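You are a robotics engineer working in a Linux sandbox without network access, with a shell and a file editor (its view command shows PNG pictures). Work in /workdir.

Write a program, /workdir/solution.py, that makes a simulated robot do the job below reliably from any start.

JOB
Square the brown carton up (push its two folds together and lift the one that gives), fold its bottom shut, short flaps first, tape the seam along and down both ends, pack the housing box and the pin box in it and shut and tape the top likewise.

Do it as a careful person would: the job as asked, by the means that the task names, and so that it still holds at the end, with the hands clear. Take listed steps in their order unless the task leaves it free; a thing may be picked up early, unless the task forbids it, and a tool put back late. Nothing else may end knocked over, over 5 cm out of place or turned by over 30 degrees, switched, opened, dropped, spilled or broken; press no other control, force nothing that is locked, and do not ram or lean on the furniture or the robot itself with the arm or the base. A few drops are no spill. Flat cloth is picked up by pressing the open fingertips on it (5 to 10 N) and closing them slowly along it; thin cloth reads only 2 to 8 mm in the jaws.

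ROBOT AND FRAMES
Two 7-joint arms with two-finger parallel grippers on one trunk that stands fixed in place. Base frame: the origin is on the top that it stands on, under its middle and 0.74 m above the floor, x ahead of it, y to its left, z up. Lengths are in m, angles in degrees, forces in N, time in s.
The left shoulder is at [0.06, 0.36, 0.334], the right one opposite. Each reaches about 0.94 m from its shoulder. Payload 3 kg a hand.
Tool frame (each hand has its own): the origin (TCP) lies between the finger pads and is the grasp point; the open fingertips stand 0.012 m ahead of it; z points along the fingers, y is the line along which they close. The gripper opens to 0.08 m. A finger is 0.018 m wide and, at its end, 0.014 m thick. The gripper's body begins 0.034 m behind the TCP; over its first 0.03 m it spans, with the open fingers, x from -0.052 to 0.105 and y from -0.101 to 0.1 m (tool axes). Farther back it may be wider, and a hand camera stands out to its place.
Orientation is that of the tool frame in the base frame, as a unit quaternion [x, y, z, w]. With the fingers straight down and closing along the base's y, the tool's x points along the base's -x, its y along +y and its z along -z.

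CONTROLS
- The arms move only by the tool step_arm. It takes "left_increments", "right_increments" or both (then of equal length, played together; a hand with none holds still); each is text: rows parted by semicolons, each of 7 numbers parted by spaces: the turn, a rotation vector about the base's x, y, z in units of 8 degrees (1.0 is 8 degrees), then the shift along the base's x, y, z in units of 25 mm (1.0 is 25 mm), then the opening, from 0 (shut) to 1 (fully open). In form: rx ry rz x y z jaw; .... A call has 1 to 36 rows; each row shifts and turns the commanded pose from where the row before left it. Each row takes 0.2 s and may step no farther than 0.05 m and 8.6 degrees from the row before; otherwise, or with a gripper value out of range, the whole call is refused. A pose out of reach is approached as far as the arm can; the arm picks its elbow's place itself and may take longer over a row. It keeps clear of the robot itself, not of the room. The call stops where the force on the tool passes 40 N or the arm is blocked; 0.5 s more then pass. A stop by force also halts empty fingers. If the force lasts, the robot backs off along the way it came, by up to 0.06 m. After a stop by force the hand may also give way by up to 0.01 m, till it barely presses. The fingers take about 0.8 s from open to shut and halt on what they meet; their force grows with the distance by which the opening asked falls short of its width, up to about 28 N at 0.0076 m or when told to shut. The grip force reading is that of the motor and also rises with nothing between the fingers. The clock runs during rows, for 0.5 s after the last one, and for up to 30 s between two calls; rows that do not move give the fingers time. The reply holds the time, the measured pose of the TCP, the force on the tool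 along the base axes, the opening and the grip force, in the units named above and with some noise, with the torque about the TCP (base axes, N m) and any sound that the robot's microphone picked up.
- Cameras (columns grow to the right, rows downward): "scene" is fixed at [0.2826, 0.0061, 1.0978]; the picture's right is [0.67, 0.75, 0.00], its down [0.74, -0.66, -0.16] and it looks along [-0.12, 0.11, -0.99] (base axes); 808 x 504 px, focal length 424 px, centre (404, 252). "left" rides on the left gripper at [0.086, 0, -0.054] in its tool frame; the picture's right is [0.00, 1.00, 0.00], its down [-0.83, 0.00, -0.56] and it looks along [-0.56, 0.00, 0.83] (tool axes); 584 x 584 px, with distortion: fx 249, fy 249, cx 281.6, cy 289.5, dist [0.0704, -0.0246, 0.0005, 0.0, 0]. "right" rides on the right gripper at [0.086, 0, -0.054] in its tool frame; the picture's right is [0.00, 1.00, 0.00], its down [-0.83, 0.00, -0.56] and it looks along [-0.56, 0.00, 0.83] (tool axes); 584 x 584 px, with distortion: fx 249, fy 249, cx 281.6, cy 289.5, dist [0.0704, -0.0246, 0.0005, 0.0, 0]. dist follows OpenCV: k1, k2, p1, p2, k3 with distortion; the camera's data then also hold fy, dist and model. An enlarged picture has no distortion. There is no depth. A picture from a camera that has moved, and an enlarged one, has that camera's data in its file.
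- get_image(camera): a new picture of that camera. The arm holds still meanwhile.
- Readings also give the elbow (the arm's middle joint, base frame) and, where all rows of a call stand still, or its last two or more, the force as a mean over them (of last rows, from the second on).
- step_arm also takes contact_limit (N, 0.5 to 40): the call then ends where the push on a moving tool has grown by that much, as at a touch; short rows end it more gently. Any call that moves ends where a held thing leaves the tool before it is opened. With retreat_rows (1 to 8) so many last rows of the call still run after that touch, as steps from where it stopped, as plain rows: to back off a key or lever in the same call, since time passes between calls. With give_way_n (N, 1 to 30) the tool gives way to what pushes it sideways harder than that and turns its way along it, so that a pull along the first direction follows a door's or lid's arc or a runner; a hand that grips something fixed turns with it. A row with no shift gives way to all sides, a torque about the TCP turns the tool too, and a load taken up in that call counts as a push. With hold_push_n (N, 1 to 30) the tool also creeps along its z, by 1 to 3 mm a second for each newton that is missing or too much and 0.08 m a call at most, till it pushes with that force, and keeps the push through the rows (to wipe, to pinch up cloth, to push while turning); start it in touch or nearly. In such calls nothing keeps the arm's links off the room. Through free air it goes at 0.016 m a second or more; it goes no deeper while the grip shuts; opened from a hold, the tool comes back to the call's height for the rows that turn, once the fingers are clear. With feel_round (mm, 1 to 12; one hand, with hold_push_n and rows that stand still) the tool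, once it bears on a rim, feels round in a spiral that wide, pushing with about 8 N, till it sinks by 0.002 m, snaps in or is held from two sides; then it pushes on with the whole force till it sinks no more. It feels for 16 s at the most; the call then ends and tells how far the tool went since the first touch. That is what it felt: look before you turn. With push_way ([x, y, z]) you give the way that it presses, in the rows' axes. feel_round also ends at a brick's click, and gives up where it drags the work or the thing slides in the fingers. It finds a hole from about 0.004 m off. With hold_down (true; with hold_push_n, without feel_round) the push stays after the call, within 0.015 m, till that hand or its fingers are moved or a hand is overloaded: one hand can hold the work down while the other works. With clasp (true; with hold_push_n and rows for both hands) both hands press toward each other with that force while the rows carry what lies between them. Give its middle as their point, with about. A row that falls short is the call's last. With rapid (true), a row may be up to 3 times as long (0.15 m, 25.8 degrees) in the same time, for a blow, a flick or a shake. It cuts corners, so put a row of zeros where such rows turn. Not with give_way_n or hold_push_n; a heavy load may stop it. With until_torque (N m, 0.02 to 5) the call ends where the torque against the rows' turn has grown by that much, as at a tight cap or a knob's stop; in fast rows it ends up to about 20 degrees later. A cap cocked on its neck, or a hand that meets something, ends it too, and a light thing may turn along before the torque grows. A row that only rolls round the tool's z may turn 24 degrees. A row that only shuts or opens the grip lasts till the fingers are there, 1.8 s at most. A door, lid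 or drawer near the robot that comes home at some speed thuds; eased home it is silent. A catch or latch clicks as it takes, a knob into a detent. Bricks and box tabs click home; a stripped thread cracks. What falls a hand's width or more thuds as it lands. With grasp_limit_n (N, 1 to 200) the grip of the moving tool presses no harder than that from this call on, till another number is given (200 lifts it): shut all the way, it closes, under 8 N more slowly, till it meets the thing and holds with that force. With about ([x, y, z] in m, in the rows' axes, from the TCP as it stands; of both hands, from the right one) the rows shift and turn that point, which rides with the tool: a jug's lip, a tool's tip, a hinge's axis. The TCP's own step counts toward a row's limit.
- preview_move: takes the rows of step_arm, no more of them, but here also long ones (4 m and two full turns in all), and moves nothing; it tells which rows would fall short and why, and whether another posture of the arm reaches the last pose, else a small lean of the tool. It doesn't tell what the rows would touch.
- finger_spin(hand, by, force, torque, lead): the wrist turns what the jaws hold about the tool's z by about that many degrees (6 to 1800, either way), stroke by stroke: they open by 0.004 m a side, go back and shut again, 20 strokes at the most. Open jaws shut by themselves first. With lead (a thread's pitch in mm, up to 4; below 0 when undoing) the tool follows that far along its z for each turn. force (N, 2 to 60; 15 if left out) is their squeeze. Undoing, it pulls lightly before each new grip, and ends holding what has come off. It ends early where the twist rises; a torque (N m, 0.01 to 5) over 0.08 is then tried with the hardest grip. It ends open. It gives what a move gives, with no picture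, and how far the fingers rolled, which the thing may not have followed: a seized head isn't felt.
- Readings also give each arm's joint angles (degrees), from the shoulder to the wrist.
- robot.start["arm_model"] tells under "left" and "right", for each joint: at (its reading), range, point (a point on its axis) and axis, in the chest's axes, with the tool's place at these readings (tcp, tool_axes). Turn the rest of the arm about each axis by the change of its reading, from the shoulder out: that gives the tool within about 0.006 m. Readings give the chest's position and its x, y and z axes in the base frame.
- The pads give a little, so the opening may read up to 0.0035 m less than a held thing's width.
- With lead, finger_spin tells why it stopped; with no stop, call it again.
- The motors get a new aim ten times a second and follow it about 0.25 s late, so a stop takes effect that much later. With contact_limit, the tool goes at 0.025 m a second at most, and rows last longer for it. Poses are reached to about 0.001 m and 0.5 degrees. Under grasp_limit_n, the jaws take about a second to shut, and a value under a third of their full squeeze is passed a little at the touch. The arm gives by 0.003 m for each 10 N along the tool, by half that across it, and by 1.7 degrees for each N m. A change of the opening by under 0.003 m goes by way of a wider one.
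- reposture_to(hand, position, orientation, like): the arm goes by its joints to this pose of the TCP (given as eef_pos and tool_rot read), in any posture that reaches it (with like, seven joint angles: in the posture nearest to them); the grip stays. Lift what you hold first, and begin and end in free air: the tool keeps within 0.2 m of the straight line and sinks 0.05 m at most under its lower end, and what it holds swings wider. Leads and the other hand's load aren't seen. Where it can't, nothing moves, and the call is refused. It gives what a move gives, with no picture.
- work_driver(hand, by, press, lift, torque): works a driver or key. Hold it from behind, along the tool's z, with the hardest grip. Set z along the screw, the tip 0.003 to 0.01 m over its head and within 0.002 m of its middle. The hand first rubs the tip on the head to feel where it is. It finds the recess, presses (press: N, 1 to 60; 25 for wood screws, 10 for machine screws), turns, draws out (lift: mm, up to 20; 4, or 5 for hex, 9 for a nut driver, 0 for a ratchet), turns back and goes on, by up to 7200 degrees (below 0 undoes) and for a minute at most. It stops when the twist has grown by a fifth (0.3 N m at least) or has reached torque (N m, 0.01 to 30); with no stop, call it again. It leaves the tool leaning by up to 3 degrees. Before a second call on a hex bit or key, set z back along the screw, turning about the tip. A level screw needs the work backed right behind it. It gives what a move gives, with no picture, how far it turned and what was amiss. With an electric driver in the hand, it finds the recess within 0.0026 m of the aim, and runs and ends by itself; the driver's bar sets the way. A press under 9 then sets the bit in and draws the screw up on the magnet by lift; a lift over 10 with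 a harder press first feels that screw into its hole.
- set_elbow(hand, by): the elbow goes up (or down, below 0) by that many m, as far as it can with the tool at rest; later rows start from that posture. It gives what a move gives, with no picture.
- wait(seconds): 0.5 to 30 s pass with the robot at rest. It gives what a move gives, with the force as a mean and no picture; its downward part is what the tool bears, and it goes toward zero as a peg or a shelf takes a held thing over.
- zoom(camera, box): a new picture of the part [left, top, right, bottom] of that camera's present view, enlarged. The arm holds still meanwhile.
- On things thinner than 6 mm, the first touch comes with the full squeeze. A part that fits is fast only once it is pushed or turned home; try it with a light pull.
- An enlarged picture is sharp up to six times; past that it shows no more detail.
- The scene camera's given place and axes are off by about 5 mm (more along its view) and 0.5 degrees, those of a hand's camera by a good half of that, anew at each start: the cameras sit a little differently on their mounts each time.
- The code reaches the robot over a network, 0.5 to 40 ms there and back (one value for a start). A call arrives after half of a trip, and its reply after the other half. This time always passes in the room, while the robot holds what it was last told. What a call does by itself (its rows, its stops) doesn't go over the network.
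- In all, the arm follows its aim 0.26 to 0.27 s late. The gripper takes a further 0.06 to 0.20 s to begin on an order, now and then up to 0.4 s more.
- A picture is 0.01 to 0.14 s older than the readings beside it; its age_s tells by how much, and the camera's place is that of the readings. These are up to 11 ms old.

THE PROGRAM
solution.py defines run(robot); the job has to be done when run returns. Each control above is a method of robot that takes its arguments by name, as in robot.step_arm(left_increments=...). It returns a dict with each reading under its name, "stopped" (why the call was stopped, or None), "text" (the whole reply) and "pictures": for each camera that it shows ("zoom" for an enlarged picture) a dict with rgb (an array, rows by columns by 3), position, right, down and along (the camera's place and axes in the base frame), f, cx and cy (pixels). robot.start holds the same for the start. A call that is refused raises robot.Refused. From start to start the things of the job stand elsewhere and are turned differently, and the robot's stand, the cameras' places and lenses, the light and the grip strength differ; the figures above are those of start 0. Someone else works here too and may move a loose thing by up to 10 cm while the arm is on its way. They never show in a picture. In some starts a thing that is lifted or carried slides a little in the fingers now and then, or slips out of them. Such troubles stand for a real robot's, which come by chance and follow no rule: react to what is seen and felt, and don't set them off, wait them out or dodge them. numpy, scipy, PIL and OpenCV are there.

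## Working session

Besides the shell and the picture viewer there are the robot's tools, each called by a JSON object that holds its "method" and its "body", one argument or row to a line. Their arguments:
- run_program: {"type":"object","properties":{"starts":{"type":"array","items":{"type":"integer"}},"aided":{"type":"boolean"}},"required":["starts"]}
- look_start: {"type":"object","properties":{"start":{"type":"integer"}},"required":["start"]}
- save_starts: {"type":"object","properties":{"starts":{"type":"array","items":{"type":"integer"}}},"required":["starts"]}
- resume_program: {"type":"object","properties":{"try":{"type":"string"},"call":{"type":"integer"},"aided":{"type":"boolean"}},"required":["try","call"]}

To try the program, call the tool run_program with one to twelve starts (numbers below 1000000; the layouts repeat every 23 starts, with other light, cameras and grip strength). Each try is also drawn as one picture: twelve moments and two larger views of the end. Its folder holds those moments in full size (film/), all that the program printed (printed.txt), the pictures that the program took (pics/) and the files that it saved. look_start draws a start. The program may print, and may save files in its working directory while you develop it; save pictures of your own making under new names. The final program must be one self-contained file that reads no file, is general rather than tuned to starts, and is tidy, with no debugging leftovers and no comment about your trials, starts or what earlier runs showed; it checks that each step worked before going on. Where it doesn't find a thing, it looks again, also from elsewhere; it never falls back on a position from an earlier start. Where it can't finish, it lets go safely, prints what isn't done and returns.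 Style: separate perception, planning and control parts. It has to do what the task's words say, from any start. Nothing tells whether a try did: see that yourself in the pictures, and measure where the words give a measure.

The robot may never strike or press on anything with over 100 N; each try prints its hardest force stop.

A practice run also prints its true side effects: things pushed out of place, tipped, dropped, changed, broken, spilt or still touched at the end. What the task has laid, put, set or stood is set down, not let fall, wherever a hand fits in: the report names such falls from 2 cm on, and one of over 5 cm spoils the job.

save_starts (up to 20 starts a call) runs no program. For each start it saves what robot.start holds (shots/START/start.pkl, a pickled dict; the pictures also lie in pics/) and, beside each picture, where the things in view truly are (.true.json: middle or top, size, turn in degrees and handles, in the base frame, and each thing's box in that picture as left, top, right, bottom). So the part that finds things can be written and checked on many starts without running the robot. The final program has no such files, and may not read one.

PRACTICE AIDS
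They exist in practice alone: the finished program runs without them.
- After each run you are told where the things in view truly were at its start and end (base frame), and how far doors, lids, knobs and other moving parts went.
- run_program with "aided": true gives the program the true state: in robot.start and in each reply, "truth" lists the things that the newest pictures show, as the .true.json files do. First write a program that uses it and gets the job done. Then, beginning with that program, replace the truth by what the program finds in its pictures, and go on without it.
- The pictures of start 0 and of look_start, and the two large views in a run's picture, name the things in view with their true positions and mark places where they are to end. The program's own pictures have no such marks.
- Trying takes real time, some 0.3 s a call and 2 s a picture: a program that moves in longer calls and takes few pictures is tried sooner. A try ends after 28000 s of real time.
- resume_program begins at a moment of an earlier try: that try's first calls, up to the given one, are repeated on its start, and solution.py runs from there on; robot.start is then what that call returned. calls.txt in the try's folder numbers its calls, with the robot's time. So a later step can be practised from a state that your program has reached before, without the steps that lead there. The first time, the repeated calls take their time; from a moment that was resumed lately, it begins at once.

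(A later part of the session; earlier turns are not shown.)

```bash
cd /workdir; cat solution.py; wc -l src/*.py; ls runs | tail -8
```

```text
import sys; sys.path.insert(0,'/workdir/dev'); import drive
def run(robot):
    if robot.start['time_s']>0:
        drive.quiet(robot,verbose=True,resume=('077_start1',6),until=7,once=True)
    else: drive.quiet(robot,verbose=True)
  250 src/a_base.py
   94 src/b_shapes.py
  309 src/c_see.py
  172 src/d_plan.py
  229 src/e_ways.py
  146 src/f_control.py
  154 src/g_bench.py
  543 src/h_job.py
 1897 total
076_start15
077_start1
077_start15
077_start4
077_start6
078_start1
079_start1
080_start1
```

```bash
cd /workdir; cat src/h_job.py
```

```text
# ======================================================================================
# The job: its steps
# ======================================================================================

WORK_X = 0.2                             # the carton is worked on here, between the arms and clear of the post
ASIDE = {"housing box": (0.25, 0.268), "pin box": (0.265, 0.367)}      # on the side away from the gun
OVERBEND = 136                           # the walls keep square once they have been this far
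PINCH = 0.011                            # the jaws' aim as they crease a short flap
HOLD = 11                                # N with which the free hand holds the carton for the tape


class Job:
    """Each step begins from what the bench knows, so it can be taken up again after a trouble."""

    def __init__(self, robot):
        self.rig = Rig(robot)
        self.room, self.bench = self.rig.room, Bench(self.rig)
        self.gun_home = None             # where the gun belongs, while it is away from there
        self.stack = {}                  # the heights of the boxes in the carton

    @property
    def side(self):
        return self.bench.side

    @property
    def carton(self):
        return self.bench.carton

    def steps(self):
        return [("look the table over", self.survey),
                ("set the boxes aside", self.park_boxes),
                ("square the carton up", self.square_up),
                ("stand it bottom up", self.stand_up),
                ("fold the bottom's short flaps", self.fold_short_flaps),
                ("fold the bottom's long flaps", self.fold_long_flaps),
                ("tape the bottom", self.tape),
                ("turn the carton upright", self.turn_upright),
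                ("pack the boxes", self.pack_boxes),
                ("fold the top's short flaps", self.fold_short_flaps),
                ("fold the top's long flaps", self.fold_long_flaps),
                ("tape the top", self.tape)]

    def do(self):
        steps = self.steps()
        while steps and self.attempt(*steps[0]):
            del steps[0]
        with suppress(Trouble):
            self.rig.rest(LEFT, RIGHT)
        print("Not done: " + "; ".join(name for name, _ in steps) + "." if steps else "The carton is packed and taped.")

    def attempt(self, name, step):
        for _ in range(8):
            try:
                step()
                return True
            except Trouble as trouble:
                print(f"While trying to {name}: {trouble}.")
                self.let_go()
        return False

    def let_go(self):
        """Opens the hands a little and lifts them clear. The tape gun is put back first."""
        rig = self.rig
        if self.holds_gun():
            with suppress(Trouble):
                self.break_off()
        free = [-self.side] if self.holds_gun() else list(ARM_NAME)
        for arm in free:
            self.room.loads[arm] = NO_LOAD
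            with suppress(Trouble):
                if rig.opening(arm) > 0.004:
                    rig.set_jaws({arm: min(max(rig.opening(arm) + 0.012, 0.06), JAW_SPAN)})
                if rig.tool(arm)[2, 3] < 0.3:
                    rig.shift(arm, Z * min(0.32 - rig.tool(arm)[2, 3], 0.18), stride=0.01, exact=False)
        for arm in free:
            with suppress(Trouble):
                rig.rest(arm)

    def survey(self):
        self.rig.go({arm: [raised(self.rig.tool(arm), max(0.48 - self.rig.tool(arm)[2, 3], 0))] for arm in ARM_NAME},
                    stride=0.04, exact=False)
        self.rig.rest(LEFT, RIGHT)
        self.bench.survey()
        self.rig.rest(-self.side)

    def drag(self, arm, way, force=6, reach=0.02):
        """Follows a drag way with the fingertips pressed on the thing."""
        rig = self.rig
        if rig.go({arm: [way[0], raised(way[1], 0.012)]}, stride=0.01, contact_limit=10) or not rig.feel(arm, -Z * reach):
            raise Trouble("the fingertips did not find what they were to drag")
        rig.bear(arm, -Z, force)
        rig.bear(arm, -Z, force, way[1:-1], rest=1, stride=0.01, swing=2.5)
        rig.shift(arm, way[-1][:3, 3] - way[-2][:3, 3])

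    # ---- the boxes

    def park_boxes(self):
        for name in sorted(BOX_SIZE, key=lambda name: -self.bench.frames[name][0, 3]):
            goal = mirrored(flat_pose(*ASIDE[name], 0), -self.side)
            if not np.allclose(self.bench.frames[name], goal):
                self.carry_box(name, goal, 0.045)

    def pack_boxes(self):
        bench = self.bench
        for name in sorted(set(BOX_SIZE) - set(self.stack), key=lambda name: bench.sizes[name][2]):
            floor = BOARD + sum(self.stack.values())
            for _ in range(3):
                if bench.packed(name, floor):
                    break
                self.rig.rest(-self.side)
                self.carry_box(name, raised(self.carton.frame, floor), self.carton.middle + OPEN_END + 0.015, narrow=True)
            else:
                raise Trouble(f"the {name} does not lie in the carton's middle")
            self.stack[name] = bench.sizes[name][2]

    def reach_box(self, name, goal, height, narrow):
        """Brings the hand over a box and returns the way to carry it. One out of reach is dragged out first."""
        rig, bench, arm, touch = self.rig, self.bench, self.side, (name, "table") + (CARTON, *BOX_SIZE) * narrow

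        def grip_ways(frame):
            return box_ways(frame, bench.sizes[name], goal, height, narrow)

        def drag_ways(frame):
            start = flat_pose(*frame[:2, 3], 0)
            out = flat_pose(WORK_X, np.clip(start[1, 3], -0.15, 0.15), 0)
            return [drag_way(press_pose(0, 0, bench.sizes[name][2], yaw, 35, turn(Z, arm * toward) @ X), [start, out])
                    for yaw in (0, 180, 180 - arm * 90) for toward in (0, 45)]

        for _ in range(5):
            if best_score(self.room, arm, grip_ways(bench.frames[name]), touch) > 0.08:
                rig.set_jaws({arm: JAW_SPAN - 0.004})
                if way := bench.approach(arm, name, grip_ways, touch):
                    return way
            elif way := bench.approach(arm, name, drag_ways, touch):
                rig.set_jaws({arm: 0})
                self.drag(arm, way)
                bench.put(name, moved(bench.frames[name], way[-2][:3, 3] - way[1][:3, 3]))
        raise Trouble(f"the {name} is out of reach")

    def carry_box(self, name, goal, height, narrow=False):
        rig, arm = self.rig, self.side
        above, pick, lifted, over, put, away = self.reach_box(name, goal, height, narrow)
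        width = self.bench.sizes[name][1]
        rig.go({arm: [above, raised(pick, 0.055)]})
        if rig.go({arm: [pick]}, stride=0.005, contact_limit=6):
            raise Trouble(f"a finger met something beside the {name}")
        rig.set_jaws({arm: 0}, rest=6)
        if abs(rig.opening(arm) + 0.002 - width) > 0.005:
            raise Trouble(f"the fingers missed the {name}")
        try:
            self.set_down(arm, [lifted, over, raised(put, HOVER)])
        except Blocked:
            self.set_down(arm, [raised(rig.tool(arm), lifted[2, 3] - rig.tool(arm)[2, 3]), lifted, raised(pick, HOVER)])
            raise
        rig.set_jaws({arm: width + 0.01})
        self.bench.put(name, goal)
        rig.go({arm: [raised(put, 0.03), away]}, stride=0.012)

    def set_down(self, arm, way):
        """Takes what the hand holds along a way, and lowers it at the end till it stands."""
        self.rig.go({arm: way}, stride=0.015)
        if not self.rig.feel(arm, -Z * (HOVER + 0.012)):
            raise Blocked("a held thing found no ground")

    # ---- squaring up

    def square_up(self):
        if self.bench.tube is None or self.bench.find_tube() < 25:
            self.draw_flat_carton()
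        if self.bench.opening < 78:
            self.raise_walls(self.bench.opening)
            self.rig.rest(self.side)
            self.bench.find_tube()
        if abs(self.bench.opening - 90) > 12:
            raise Trouble("the carton does not stay square")

    def draw_flat_carton(self):
        side, arm, bench = self.side, -self.side, self.bench
        goal, to_tube = flat_pose(WORK_X + 0.005, side * (WIDTH / 2 - 0.055), 0), pose(-Y * side * WIDTH / 2)
        self.rig.rest(side)
        frame = bench.look_at(arm, CARTON) if bench.tube is None else bench.tube @ np.linalg.inv(to_tube)
        for tries in range(5):
            if steps_between(frame, goal, 0.008 + 0.002 * tries, 2 + tries / 2) == 1:
                return bench.put_tube(frame @ to_tube, 2)
            if steps_between(frame, goal, 0.045, 35) == 1:
                self.align_flat_carton([frame, goal])
            else:
                frames = [frame, flat_pose(WORK_X, 0.6 * frame[1, 3] + 0.4 * goal[1, 3], 0), goal]
                presses = [press_pose(x, -side * y, 3 * BOARD, yaw)
                           for x in (0, 0.05) for y in (0.05, 0.11) for yaw in range(0, 360, 90)]
                way = self.rig.begin(arm, [drag_way(press, frames) for press in presses], (CARTON, "table"))
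                self.rig.set_jaws({arm: JAW_SPAN})
                self.drag(arm, way)
            bench.put(CARTON, goal)
            frame = bench.look_at(arm, CARTON)
        raise Trouble("the flat carton does not come to the middle")

    def align_flat_carton(self, frames):
        """One hand can draw the flat carton along, but it takes two to turn it."""
        rig = self.rig
        ways = rig.begin_both({arm: align_ways(arm, self.side, frames) for arm in ARM_NAME}, (CARTON, "table"))
        rig.set_jaws(dict.fromkeys(ARM_NAME, 0))
        rig.go({arm: [raised(way[1], 0.012)] for arm, way in ways.items()}, stride=0.01, contact_limit=10)
        if not all(rig.feel(arm, -Z * 0.024, force=5) for arm in ARM_NAME):
            raise Trouble("the fingertips did not find the flat carton")
        rig.play({arm: [raised(way[1], 0.002), *way[1:]] for arm, way in ways.items()}, stride=0.006)
        rig.rest(self.side)

    def raise_walls(self, first):
        """Pushes the two folds together and lifts the one that gives, from an opening to past square."""
        rig, side = self.rig, self.side
        tube = moved(self.bench.tube, -side * slid(first))

        def ways(*stations):
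            return {arm: [tube @ mirrored(hand(*station), side) for station in stations]
                    for arm, hand in ((-side, stop_pose), (side, lift_pose))}

        openings = [first] + [opening for opening in (5, 10, 20, *range(30, 70, 5), 70, 80, 93) if opening > first]
        plan = ways((first, -0.015), *((opening, 0) for opening in openings))
        plan[side] += ways((110, 0), (OVERBEND, 0))[side]
        rig.begin_both({arm: [[raised(way[0], 0.05), *way]] for arm, way in plan.items()}, (CARTON, "table"))
        rig.set_jaws({-side: 0.06, side: 0})
        if rig.go({arm: way[:1] for arm, way in plan.items()}, stride=0.005, contact_limit=8):
            raise Trouble("a hand came down on the carton")
        squeeze, needed = 0.002, 21 if first < 25 else 2
        rig.go(ways((first, squeeze)), stride=0.004, rest=3)
        while (force := side * rig.force(side)[1]) < needed:
            if squeeze > 0.016:
                raise Trouble("the hands found no carton between them")
            step = np.clip((needed + 3 - force) / 5000, 0.0005, 0.003)
            rig.play(ways((first, squeeze), (first, squeeze + step)), rest=3)
            squeeze += step
        eased = np.diff(np.interp(openings, (5, 10, 20, 30, 40, 50), (0, 0.0005, 0.002, 0.004, 0.004, 0.002)))
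        for start, end, ease in zip(openings, openings[1:], eased):
            step = np.clip((8 - force) / 2500, -0.002, 0.002) * (start >= 30) - ease
            rig.play(ways((start, squeeze), (end, squeeze + step)), stride=0.005, rest=3)
            squeeze, force = squeeze + step, side * rig.force(side)[1]
            if end == 30 and force > 25:
                raise Trouble("the fold does not give")
        self.bench.put_tube(moved(tube, side * slid(90)), 90)
        rig.bear(side, -Z, 20, hold_down=True)
        if rig.tool(side)[2, 3] < WIDTH:
            raise Trouble("the fold slipped off the fingertips")
        rig.go({-side: [moved(rig.tool(-side), -side * Y * 0.01), moved(rig.tool(-side), -side * Y * 0.035 + Z * 0.02)]}, stride=0.005)
        rig.rest(-side)
        arc = ways(*((opening, 0) for opening in np.linspace(93, OVERBEND, 7)))[side]
        rig.bear(side, -Z, 20, arc[:3], rest=1, stride=0.005)
        rig.bear(side, -Z, 12, arc[2:], rest=45, stride=0.005)
        rig.play({side: [arc[-1], *(raised(tool, 0.008) for tool in arc[::-1]), raised(arc[0], 0.05)]}, stride=0.004)

    # ---- turning it over

    def clasp(self, stations):
        """Takes the carton between the fingertips through stations (centre, roll, lean, lean_to)."""
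        rig = self.rig

        def off(arm, station):
            return raised(clasp_pose(arm, *station, gap=0.016), 0.012)

        ways = {arm: [clasp_pose(arm, *station) for station in stations] for arm in ARM_NAME}
        rig.set_jaws(dict.fromkeys(ARM_NAME, 0))
        rig.begin_both({arm: [[off(arm, stations[0]), *way, off(arm, stations[-1])]] for arm, way in ways.items()}, (CARTON,))
        rig.go({arm: [clasp_pose(arm, *stations[0], gap=gap) for gap in (0.008, 0.002)] for arm in ARM_NAME}, stride=0.004)
        rig.go({arm: [] for arm in ARM_NAME}, rest=10, clasp=True, hold_push_n=10)
        span = [left[1, 3] - right[1, 3] for left, right in ((rig.tool(LEFT), rig.tool(RIGHT)), (ways[LEFT][0], ways[RIGHT][0]))]
        if abs(span[0] - span[1]) > 0.012:
            raise Trouble("the hands found no carton between them")
        rig.play(ways, stride=0.01, clasp=True, hold_push_n=10)
        rig.go({arm: [moved(rig.tool(arm), arm * Y * 0.008), moved(rig.tool(arm), arm * Y * 0.018 + Z * 0.012)]
                for arm in ARM_NAME}, stride=0.004)

    def stand_up(self):
        if not self.carton:
            start, air, end = raised(self.bench.tube, WIDTH / 2 + BOARD), pose((0.235, 0, 0.19)), pose((WORK_X, 0, OPEN_END))
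            roll = 97 * self.side
            try:
                self.clasp([(start, 0, 26, 8), (raised(start, 0.03), 0, 26, 8)]
                           + [(air, part, 26, 8) for part in np.linspace(0, roll, 11)]
                           + [(raised(end, 0.02), roll, 26, 8), (end, roll, 26, 8)])
            except Trouble:
                self.let_go()
                self.bench.find_tube()
                raise
            self.bench.put_carton(Carton(WORK_X, 0, 0, OPEN_END))
        self.bench.find_carton()

    def shift_carton(self, goal):
        """Slides the standing carton to a place, with light fingertips on its long flaps. These give, so the hand turns too far."""
        rig, arm = self.rig, -self.side
        for tries in range(6):
            carton, slack = self.carton, 1 + tries / 3
            if steps_between(carton.frame, goal, 0.004 * slack, 1.5 * slack) == 1:
                return
            above = 0.045 * cos(carton.bends["+x"]) / sin(carton.bends["+x"])
            presses = [press_pose(0, 0, carton.top + above, yaw) for yaw in (0, 180)]
            frames = [carton.frame, goal @ flat_pose(0, 0, np.clip(2 * (yaw_of(goal) - carton.yaw), -5 - tries, 5 + tries)), goal]
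            way = rig.begin(arm, [drag_way(press, frames) for press in presses], (CARTON,))
            rig.set_jaws({arm: JAW_SPAN})
            self.drag(arm, way, force=5, reach=0.02 + above)
            self.bench.put_carton(replace(carton, x=goal[0, 3], y=goal[1, 3], yaw=yaw_of(goal)))
            self.bench.find_carton()
        raise Trouble("the carton does not come to its place")

    def turn_upright(self):
        below, middle = 0.019, SHUT_END + 0.0015
        if self.carton.middle > middle:
            self.bench.find_carton()
            self.shift_carton(flat_pose(WORK_X, 0, 0))
            start, air = raised(self.carton.frame, self.carton.middle - below), pose((0.235, 0, 0.18))
            end = pose((WORK_X, 0, middle + below))
            self.clasp([(start, 176, 27, 9), (raised(start, 0.025), 176, 27, 9)]
                       + [(air, roll, 27, 9) for roll in np.linspace(176, -18, 21)]
                       + [(raised(end, 0.03), -18, 27, 20), (end, -18, 27, 20)])
            self.bench.put_carton(Carton(WORK_X, 0, 0, middle))
        self.bench.find_carton()

    # ---- the flaps

    def fold_short_flaps(self):
        """Each is folded by the arm from the other side, which has more room there."""
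        for arm in (-self.side, self.side):
            flap = "+y" if arm == RIGHT else "-y"
            if self.carton.bends[flap] < 80:
                self.bench.find_carton([flap], arm)
                if self.carton.bends[flap] < FOLDED:
                    self.fold_flap(arm, flap)
                self.crease_flap(arm, flap)

    def fold_long_flaps(self):
        self.fold_short_flaps()
        self.bench.find_carton(LONG_FLAPS)
        for flap in LONG_FLAPS:
            if self.carton.bends[flap] < FOLDED:
                self.fold_flap(-self.side, flap)

    def fold_flap(self, arm, flap):
        """Leads a flap down to level by its edge. It springs half way back."""
        rig, bends = self.rig, np.linspace(self.carton.bends[flap], 90, 19)
        ways = [[raised(way[0], 0.03), *way] for way in edge_ways(self.carton, flap, bends)]
        _, first, *arc = rig.begin(arm, ways, (CARTON,))
        rig.set_jaws({arm: 0})
        rig.go({arm: [raised(first, 0.006)]}, stride=0.01)
        if not rig.feel(arm, -Z * 0.013, force=2, stride=0.001):
            raise Trouble("the fingertips missed a flap's edge")
        arc = [raised(tool, rig.tool(arm)[2, 3] - first[2, 3] - 0.0008) for tool in arc]
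        if rig.go({arm: arc}, stride=0.004, rest=3, contact_limit=25):
            if flap in LONG_FLAPS:
                self.bench.put_carton(replace(self.carton, bends={**self.carton.bends, **dict.fromkeys(SHORT_FLAPS, 75)}))
            raise Trouble("a flap is in the way of another")
        rig.go({arm: [*arc[:6:-2], raised(arc[7], 0.05)]}, stride=0.008)
        self.bench.put_carton(replace(self.carton, bends={**self.carton.bends, flap: SPRUNG}))
        self.bench.find_carton([flap], arm)
        if self.carton.bends[flap] < FOLDED:
            raise Trouble("a flap did not follow the fingertips")

    def crease_flap(self, arm, flap):
        """Pinches a short flap against its wall, so that it stays down by itself."""
        rig = self.rig
        way = rig.begin(arm, [[raised(way[0], 0.04), *way] for way in crease_ways(self.carton, flap)], (CARTON,))
        rig.set_jaws({arm: CREASE_JAWS})
        if rig.go({arm: way}, stride=0.005, contact_limit=20):
            raise Trouble("a finger met the carton's rim")
        spring = rig.force(arm)[2]
        for jaws, rest in ((0.05, 3), (0.03, 3), (PINCH, 4), (PINCH, 8), (0.03, 2), (0.05, 2), (CREASE_JAWS, 2)):
            with suppress(Slipped):      # the flap glides along the finger that bends it
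                rig.set_jaws({arm: jaws}, rest)
            spring = max(spring, rig.force(arm)[2])
        rig.go({arm: [way[-3], way[-5], raised(way[-5], 0.1)]}, stride=0.008)
        if spring < 1.3:
            raise Trouble("a short flap escaped the pinch")
        self.bench.put_carton(replace(self.carton, bends={**self.carton.bends, flap: CREASED}))

    # ---- the tape

    def tape(self):
        if self.gun_home is not None:
            self.take_gun()
            self.return_gun()
        self.bench.find_carton(LONG_FLAPS)
        least = min(self.carton.bends[flap] for flap in LONG_FLAPS)
        if least > 80 and self.bench.taped():
            return
        if least < FOLDED:
            self.fold_long_flaps()
        self.bring_to_tape()
        plan = plan_taping(self.room, self.side, self.carton, gun_grip())
        if not plan or plan.score <= 0:
            raise Trouble("the arms have no room to tape")
        self.hold_shut(plan.holder)
        self.take_gun()
        self.run_tape(plan)
        self.return_gun()
        if not self.bench.taped():
            raise Trouble("the tape does not lie along the seam and down both ends")

    def bring_to_tape(self):
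        def rating(carton):
            plan = plan_taping(self.room, self.side, carton, gun_grip())
            return plan.score if plan else -1

        places = [replace(self.carton, x=x, y=0.024 * self.side, yaw=self.side - 2, shear=0) for x in (0.205, 0.19, 0.18)]
        self.shift_carton(max(places, key=rating).frame)

    def hold_shut(self, option):
        """The free hand shuts the long flaps and keeps them so. Its fingers close as the flaps' edges near each other."""
        rig, arm, place = self.rig, -self.side, self.carton
        _, above, *way = option.way
        rig.travel(arm, option.path[0])
        rig.set_jaws({arm: JAW_SPAN})
        rig.go({arm: [above]}, stride=0.01)
        for tool, (aside, _) in zip(way, hold_spots()):
            rig.jaws[arm] = min(2 * aside / abs(tool[:3, 1] @ place.frame[:3, 0]), JAW_SPAN)
            with suppress(Slipped):
                rig.go({arm: [raised(tool, 0.002)]}, stride=0.003, rest=0, contact_limit=30)
        rig.bear(arm, -Z, HOLD, rest=12)
        if rig.tool(arm)[2, 3] > way[-1][2, 3] + 0.004:
            raise Trouble("the long flaps do not shut")
        for _ in range(3):
            self.bench.put_carton(on_seam(rig.view(arm), self.carton))
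            if abs(place.x - self.carton.x) < 0.003:
                return rig.bear(arm, -Z, HOLD, hold_down=True)
            rig.bear(arm, -Z, HOLD, [pose(), pose(X * (place.x - self.carton.x))], rest=4, stride=0.003)
            self.bench.put_carton(replace(self.carton, x=place.x))
        raise Trouble("the carton does not stay in its place")

    def back_up(self, option):
        """The free hand presses on the carton, so that the roller cannot push that away."""
        rig, arm = self.rig, -self.side
        rig.travel(arm, option.path[0])
        rig.set_jaws({arm: 0.05})
        rig.go({arm: [raised(option.way[-1], 0.015)]}, stride=0.01)
        if not rig.feel(arm, -Z * 0.025):
            raise Trouble("the fingertips did not find the carton")
        rig.bear(arm, -Z, HOLD, rest=12, hold_down=True)

    def release(self, option):
        self.rig.go({-self.side: [raised(option.way[-1], 0.012), option.way[0]]}, stride=0.008, exact=False)
        self.rig.rest(-self.side)

    def run_tape(self, plan):
        """Rolls the gun up one end, along the seam and down the other end, and tips it to cut."""
        rig, arm = self.rig, self.side
        legs, along = tape_legs(self.carton, gun_grip()), self.carton.frame[:3, 1]

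        def roll(leg, direction, force, **manner):
            rig.bear(arm, direction, force, rest=12)
            rig.bear(arm, direction, force, legs[leg], **{"rest": 1, "stride": 0.003, "swing": 2, **manner})

        def roll_on_wall(leg, direction):
            if not rig.feel(arm, direction * 0.025, force=3):
                raise Trouble("the roller found no wall")
            roll(leg, direction, 7.5)

        rig.travel(arm, plan.gun.path[0])
        rig.go({arm: legs["near"]}, stride=0.005)
        rig.listen()
        roll_on_wall("up", -along)
        rig.play({arm: legs["over"]}, stride=0.003)
        roll("lock", -Z, 9)
        if rig.listen().count("rip") < 3:
            raise Trouble("the tape does not stick")
        self.bench.put_carton(self.carton.shut)
        self.release(plan.holder)
        roll("along", -Z, 9, stride=0.004)
        self.back_up(plan.backstop)
        roll("end", -Z, 9)
        rig.play({arm: legs["round"]}, stride=0.003)
        rig.listen()
        roll_on_wall("down", along)
        roll("cut", along, 7.5, rest=6, swing=1.5)
        if "snap" not in rig.listen():
            raise Trouble("the tape was not cut")
        rig.play({arm: legs["away"]}, stride=0.005)
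        with suppress(Blocked):
            self.release(plan.backstop)

    def break_off(self):
        """Draws the gun up and away from the carton till its tape parts, and puts it back."""
        rig, arm = self.rig, self.side
        roller = carry_points(np.linalg.inv(self.carton.frame) @ rig.tool(arm) @ np.linalg.inv(gun_grip()), ROLLER)
        at_carton = abs(roller[0]) < WIDTH / 2 and abs(roller[1]) < LENGTH / 2 + 0.05 and roller[2] < self.carton.top + 0.04
        if at_carton:
            rig.shift(arm, np.sign(roller[1]) * Y * 0.012 + Z * 0.012, stride=0.004, exact=False)
        if rig.tool(-arm)[2, 3] < self.carton.top + 0.06:
            rig.shift(-arm, Z * 0.07, stride=0.006, exact=False)
        rig.rest(-arm)
        if at_carton:
            rig.shift(arm, X * 0.1 + Z * 0.13, stride=0.005, exact=False)
        self.return_gun()

    def holds_gun(self):
        return self.gun_home is not None and GUN not in self.room.blocks and 0.017 < self.rig.opening(self.side) < 0.025

    def free_gun(self):
        """Looks at the gun, and slides it a little if it lies too near the arm's foot to be gripped."""
        rig, arm, touch = self.rig, self.side, (GUN, "table")
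        for _ in range(3):
            frame = self.bench.look_at(arm, GUN)
            outward = frame[:2, 3] - (SHOULDER[0], -arm * SHOULDER[1])
            spots = [frame] + [moved(frame, np.r_[outward / np.linalg.norm(outward) * by, 0]) for by in (0.02, 0.03, 0.06)]
            spot = next((spot for spot in spots if best_score(self.room, arm, [gun_way(spot)], touch) > 0.2), None)
            if spot is frame:
                return frame
            if spot is None:
                break
            presses = [press_pose(*ROLL[:2], 2 * GUN_HALF_THICKNESS, yaw, lean, X) for yaw in (0, 90, 180) for lean in (15, 35)]
            way = rig.begin(arm, [drag_way(press, [frame, spot], 0.03) for press in presses], touch)
            rig.set_jaws({arm: 0})
            self.drag(arm, way, force=8)
            self.bench.put(GUN, spot)
        raise Trouble("the tape gun is out of reach")

    def take_gun(self):
        if self.holds_gun():
            return
        rig, arm, frame = self.rig, self.side, self.free_gun()
        above, pick = rig.begin(arm, [gun_way(frame)], (GUN, "table"))
        rig.set_jaws({arm: 0.06})
        if rig.go({arm: [pick]}, stride=0.005, contact_limit=6):
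            raise Trouble("a finger met something beside the tape gun's handle")
        rig.set_jaws({arm: 0}, rest=8)
        if not 0.017 < rig.opening(arm) < 0.025:
            raise Trouble("the fingers missed the tape gun's handle")
        if self.gun_home is None:
            self.gun_home = frame
        self.room.blocks.pop(GUN)
        self.room.loads[arm] = gun_load(gun_grip())
        rig.go({arm: [above]}, stride=0.01)

    def return_gun(self):
        rig, arm = self.rig, self.side
        _, home = rig.begin(arm, [gun_way(self.gun_home)], ("table",))
        self.set_down(arm, [raised(home, HOVER)])
        rig.set_jaws({arm: 0.06}, rest=6)
        self.room.loads[arm] = NO_LOAD
        self.bench.put(GUN, self.gun_home)
        self.gun_home = None
        rig.shift(arm, Z * 0.05)
        rig.rest(arm)


def run(robot):
    Job(robot).do()
```

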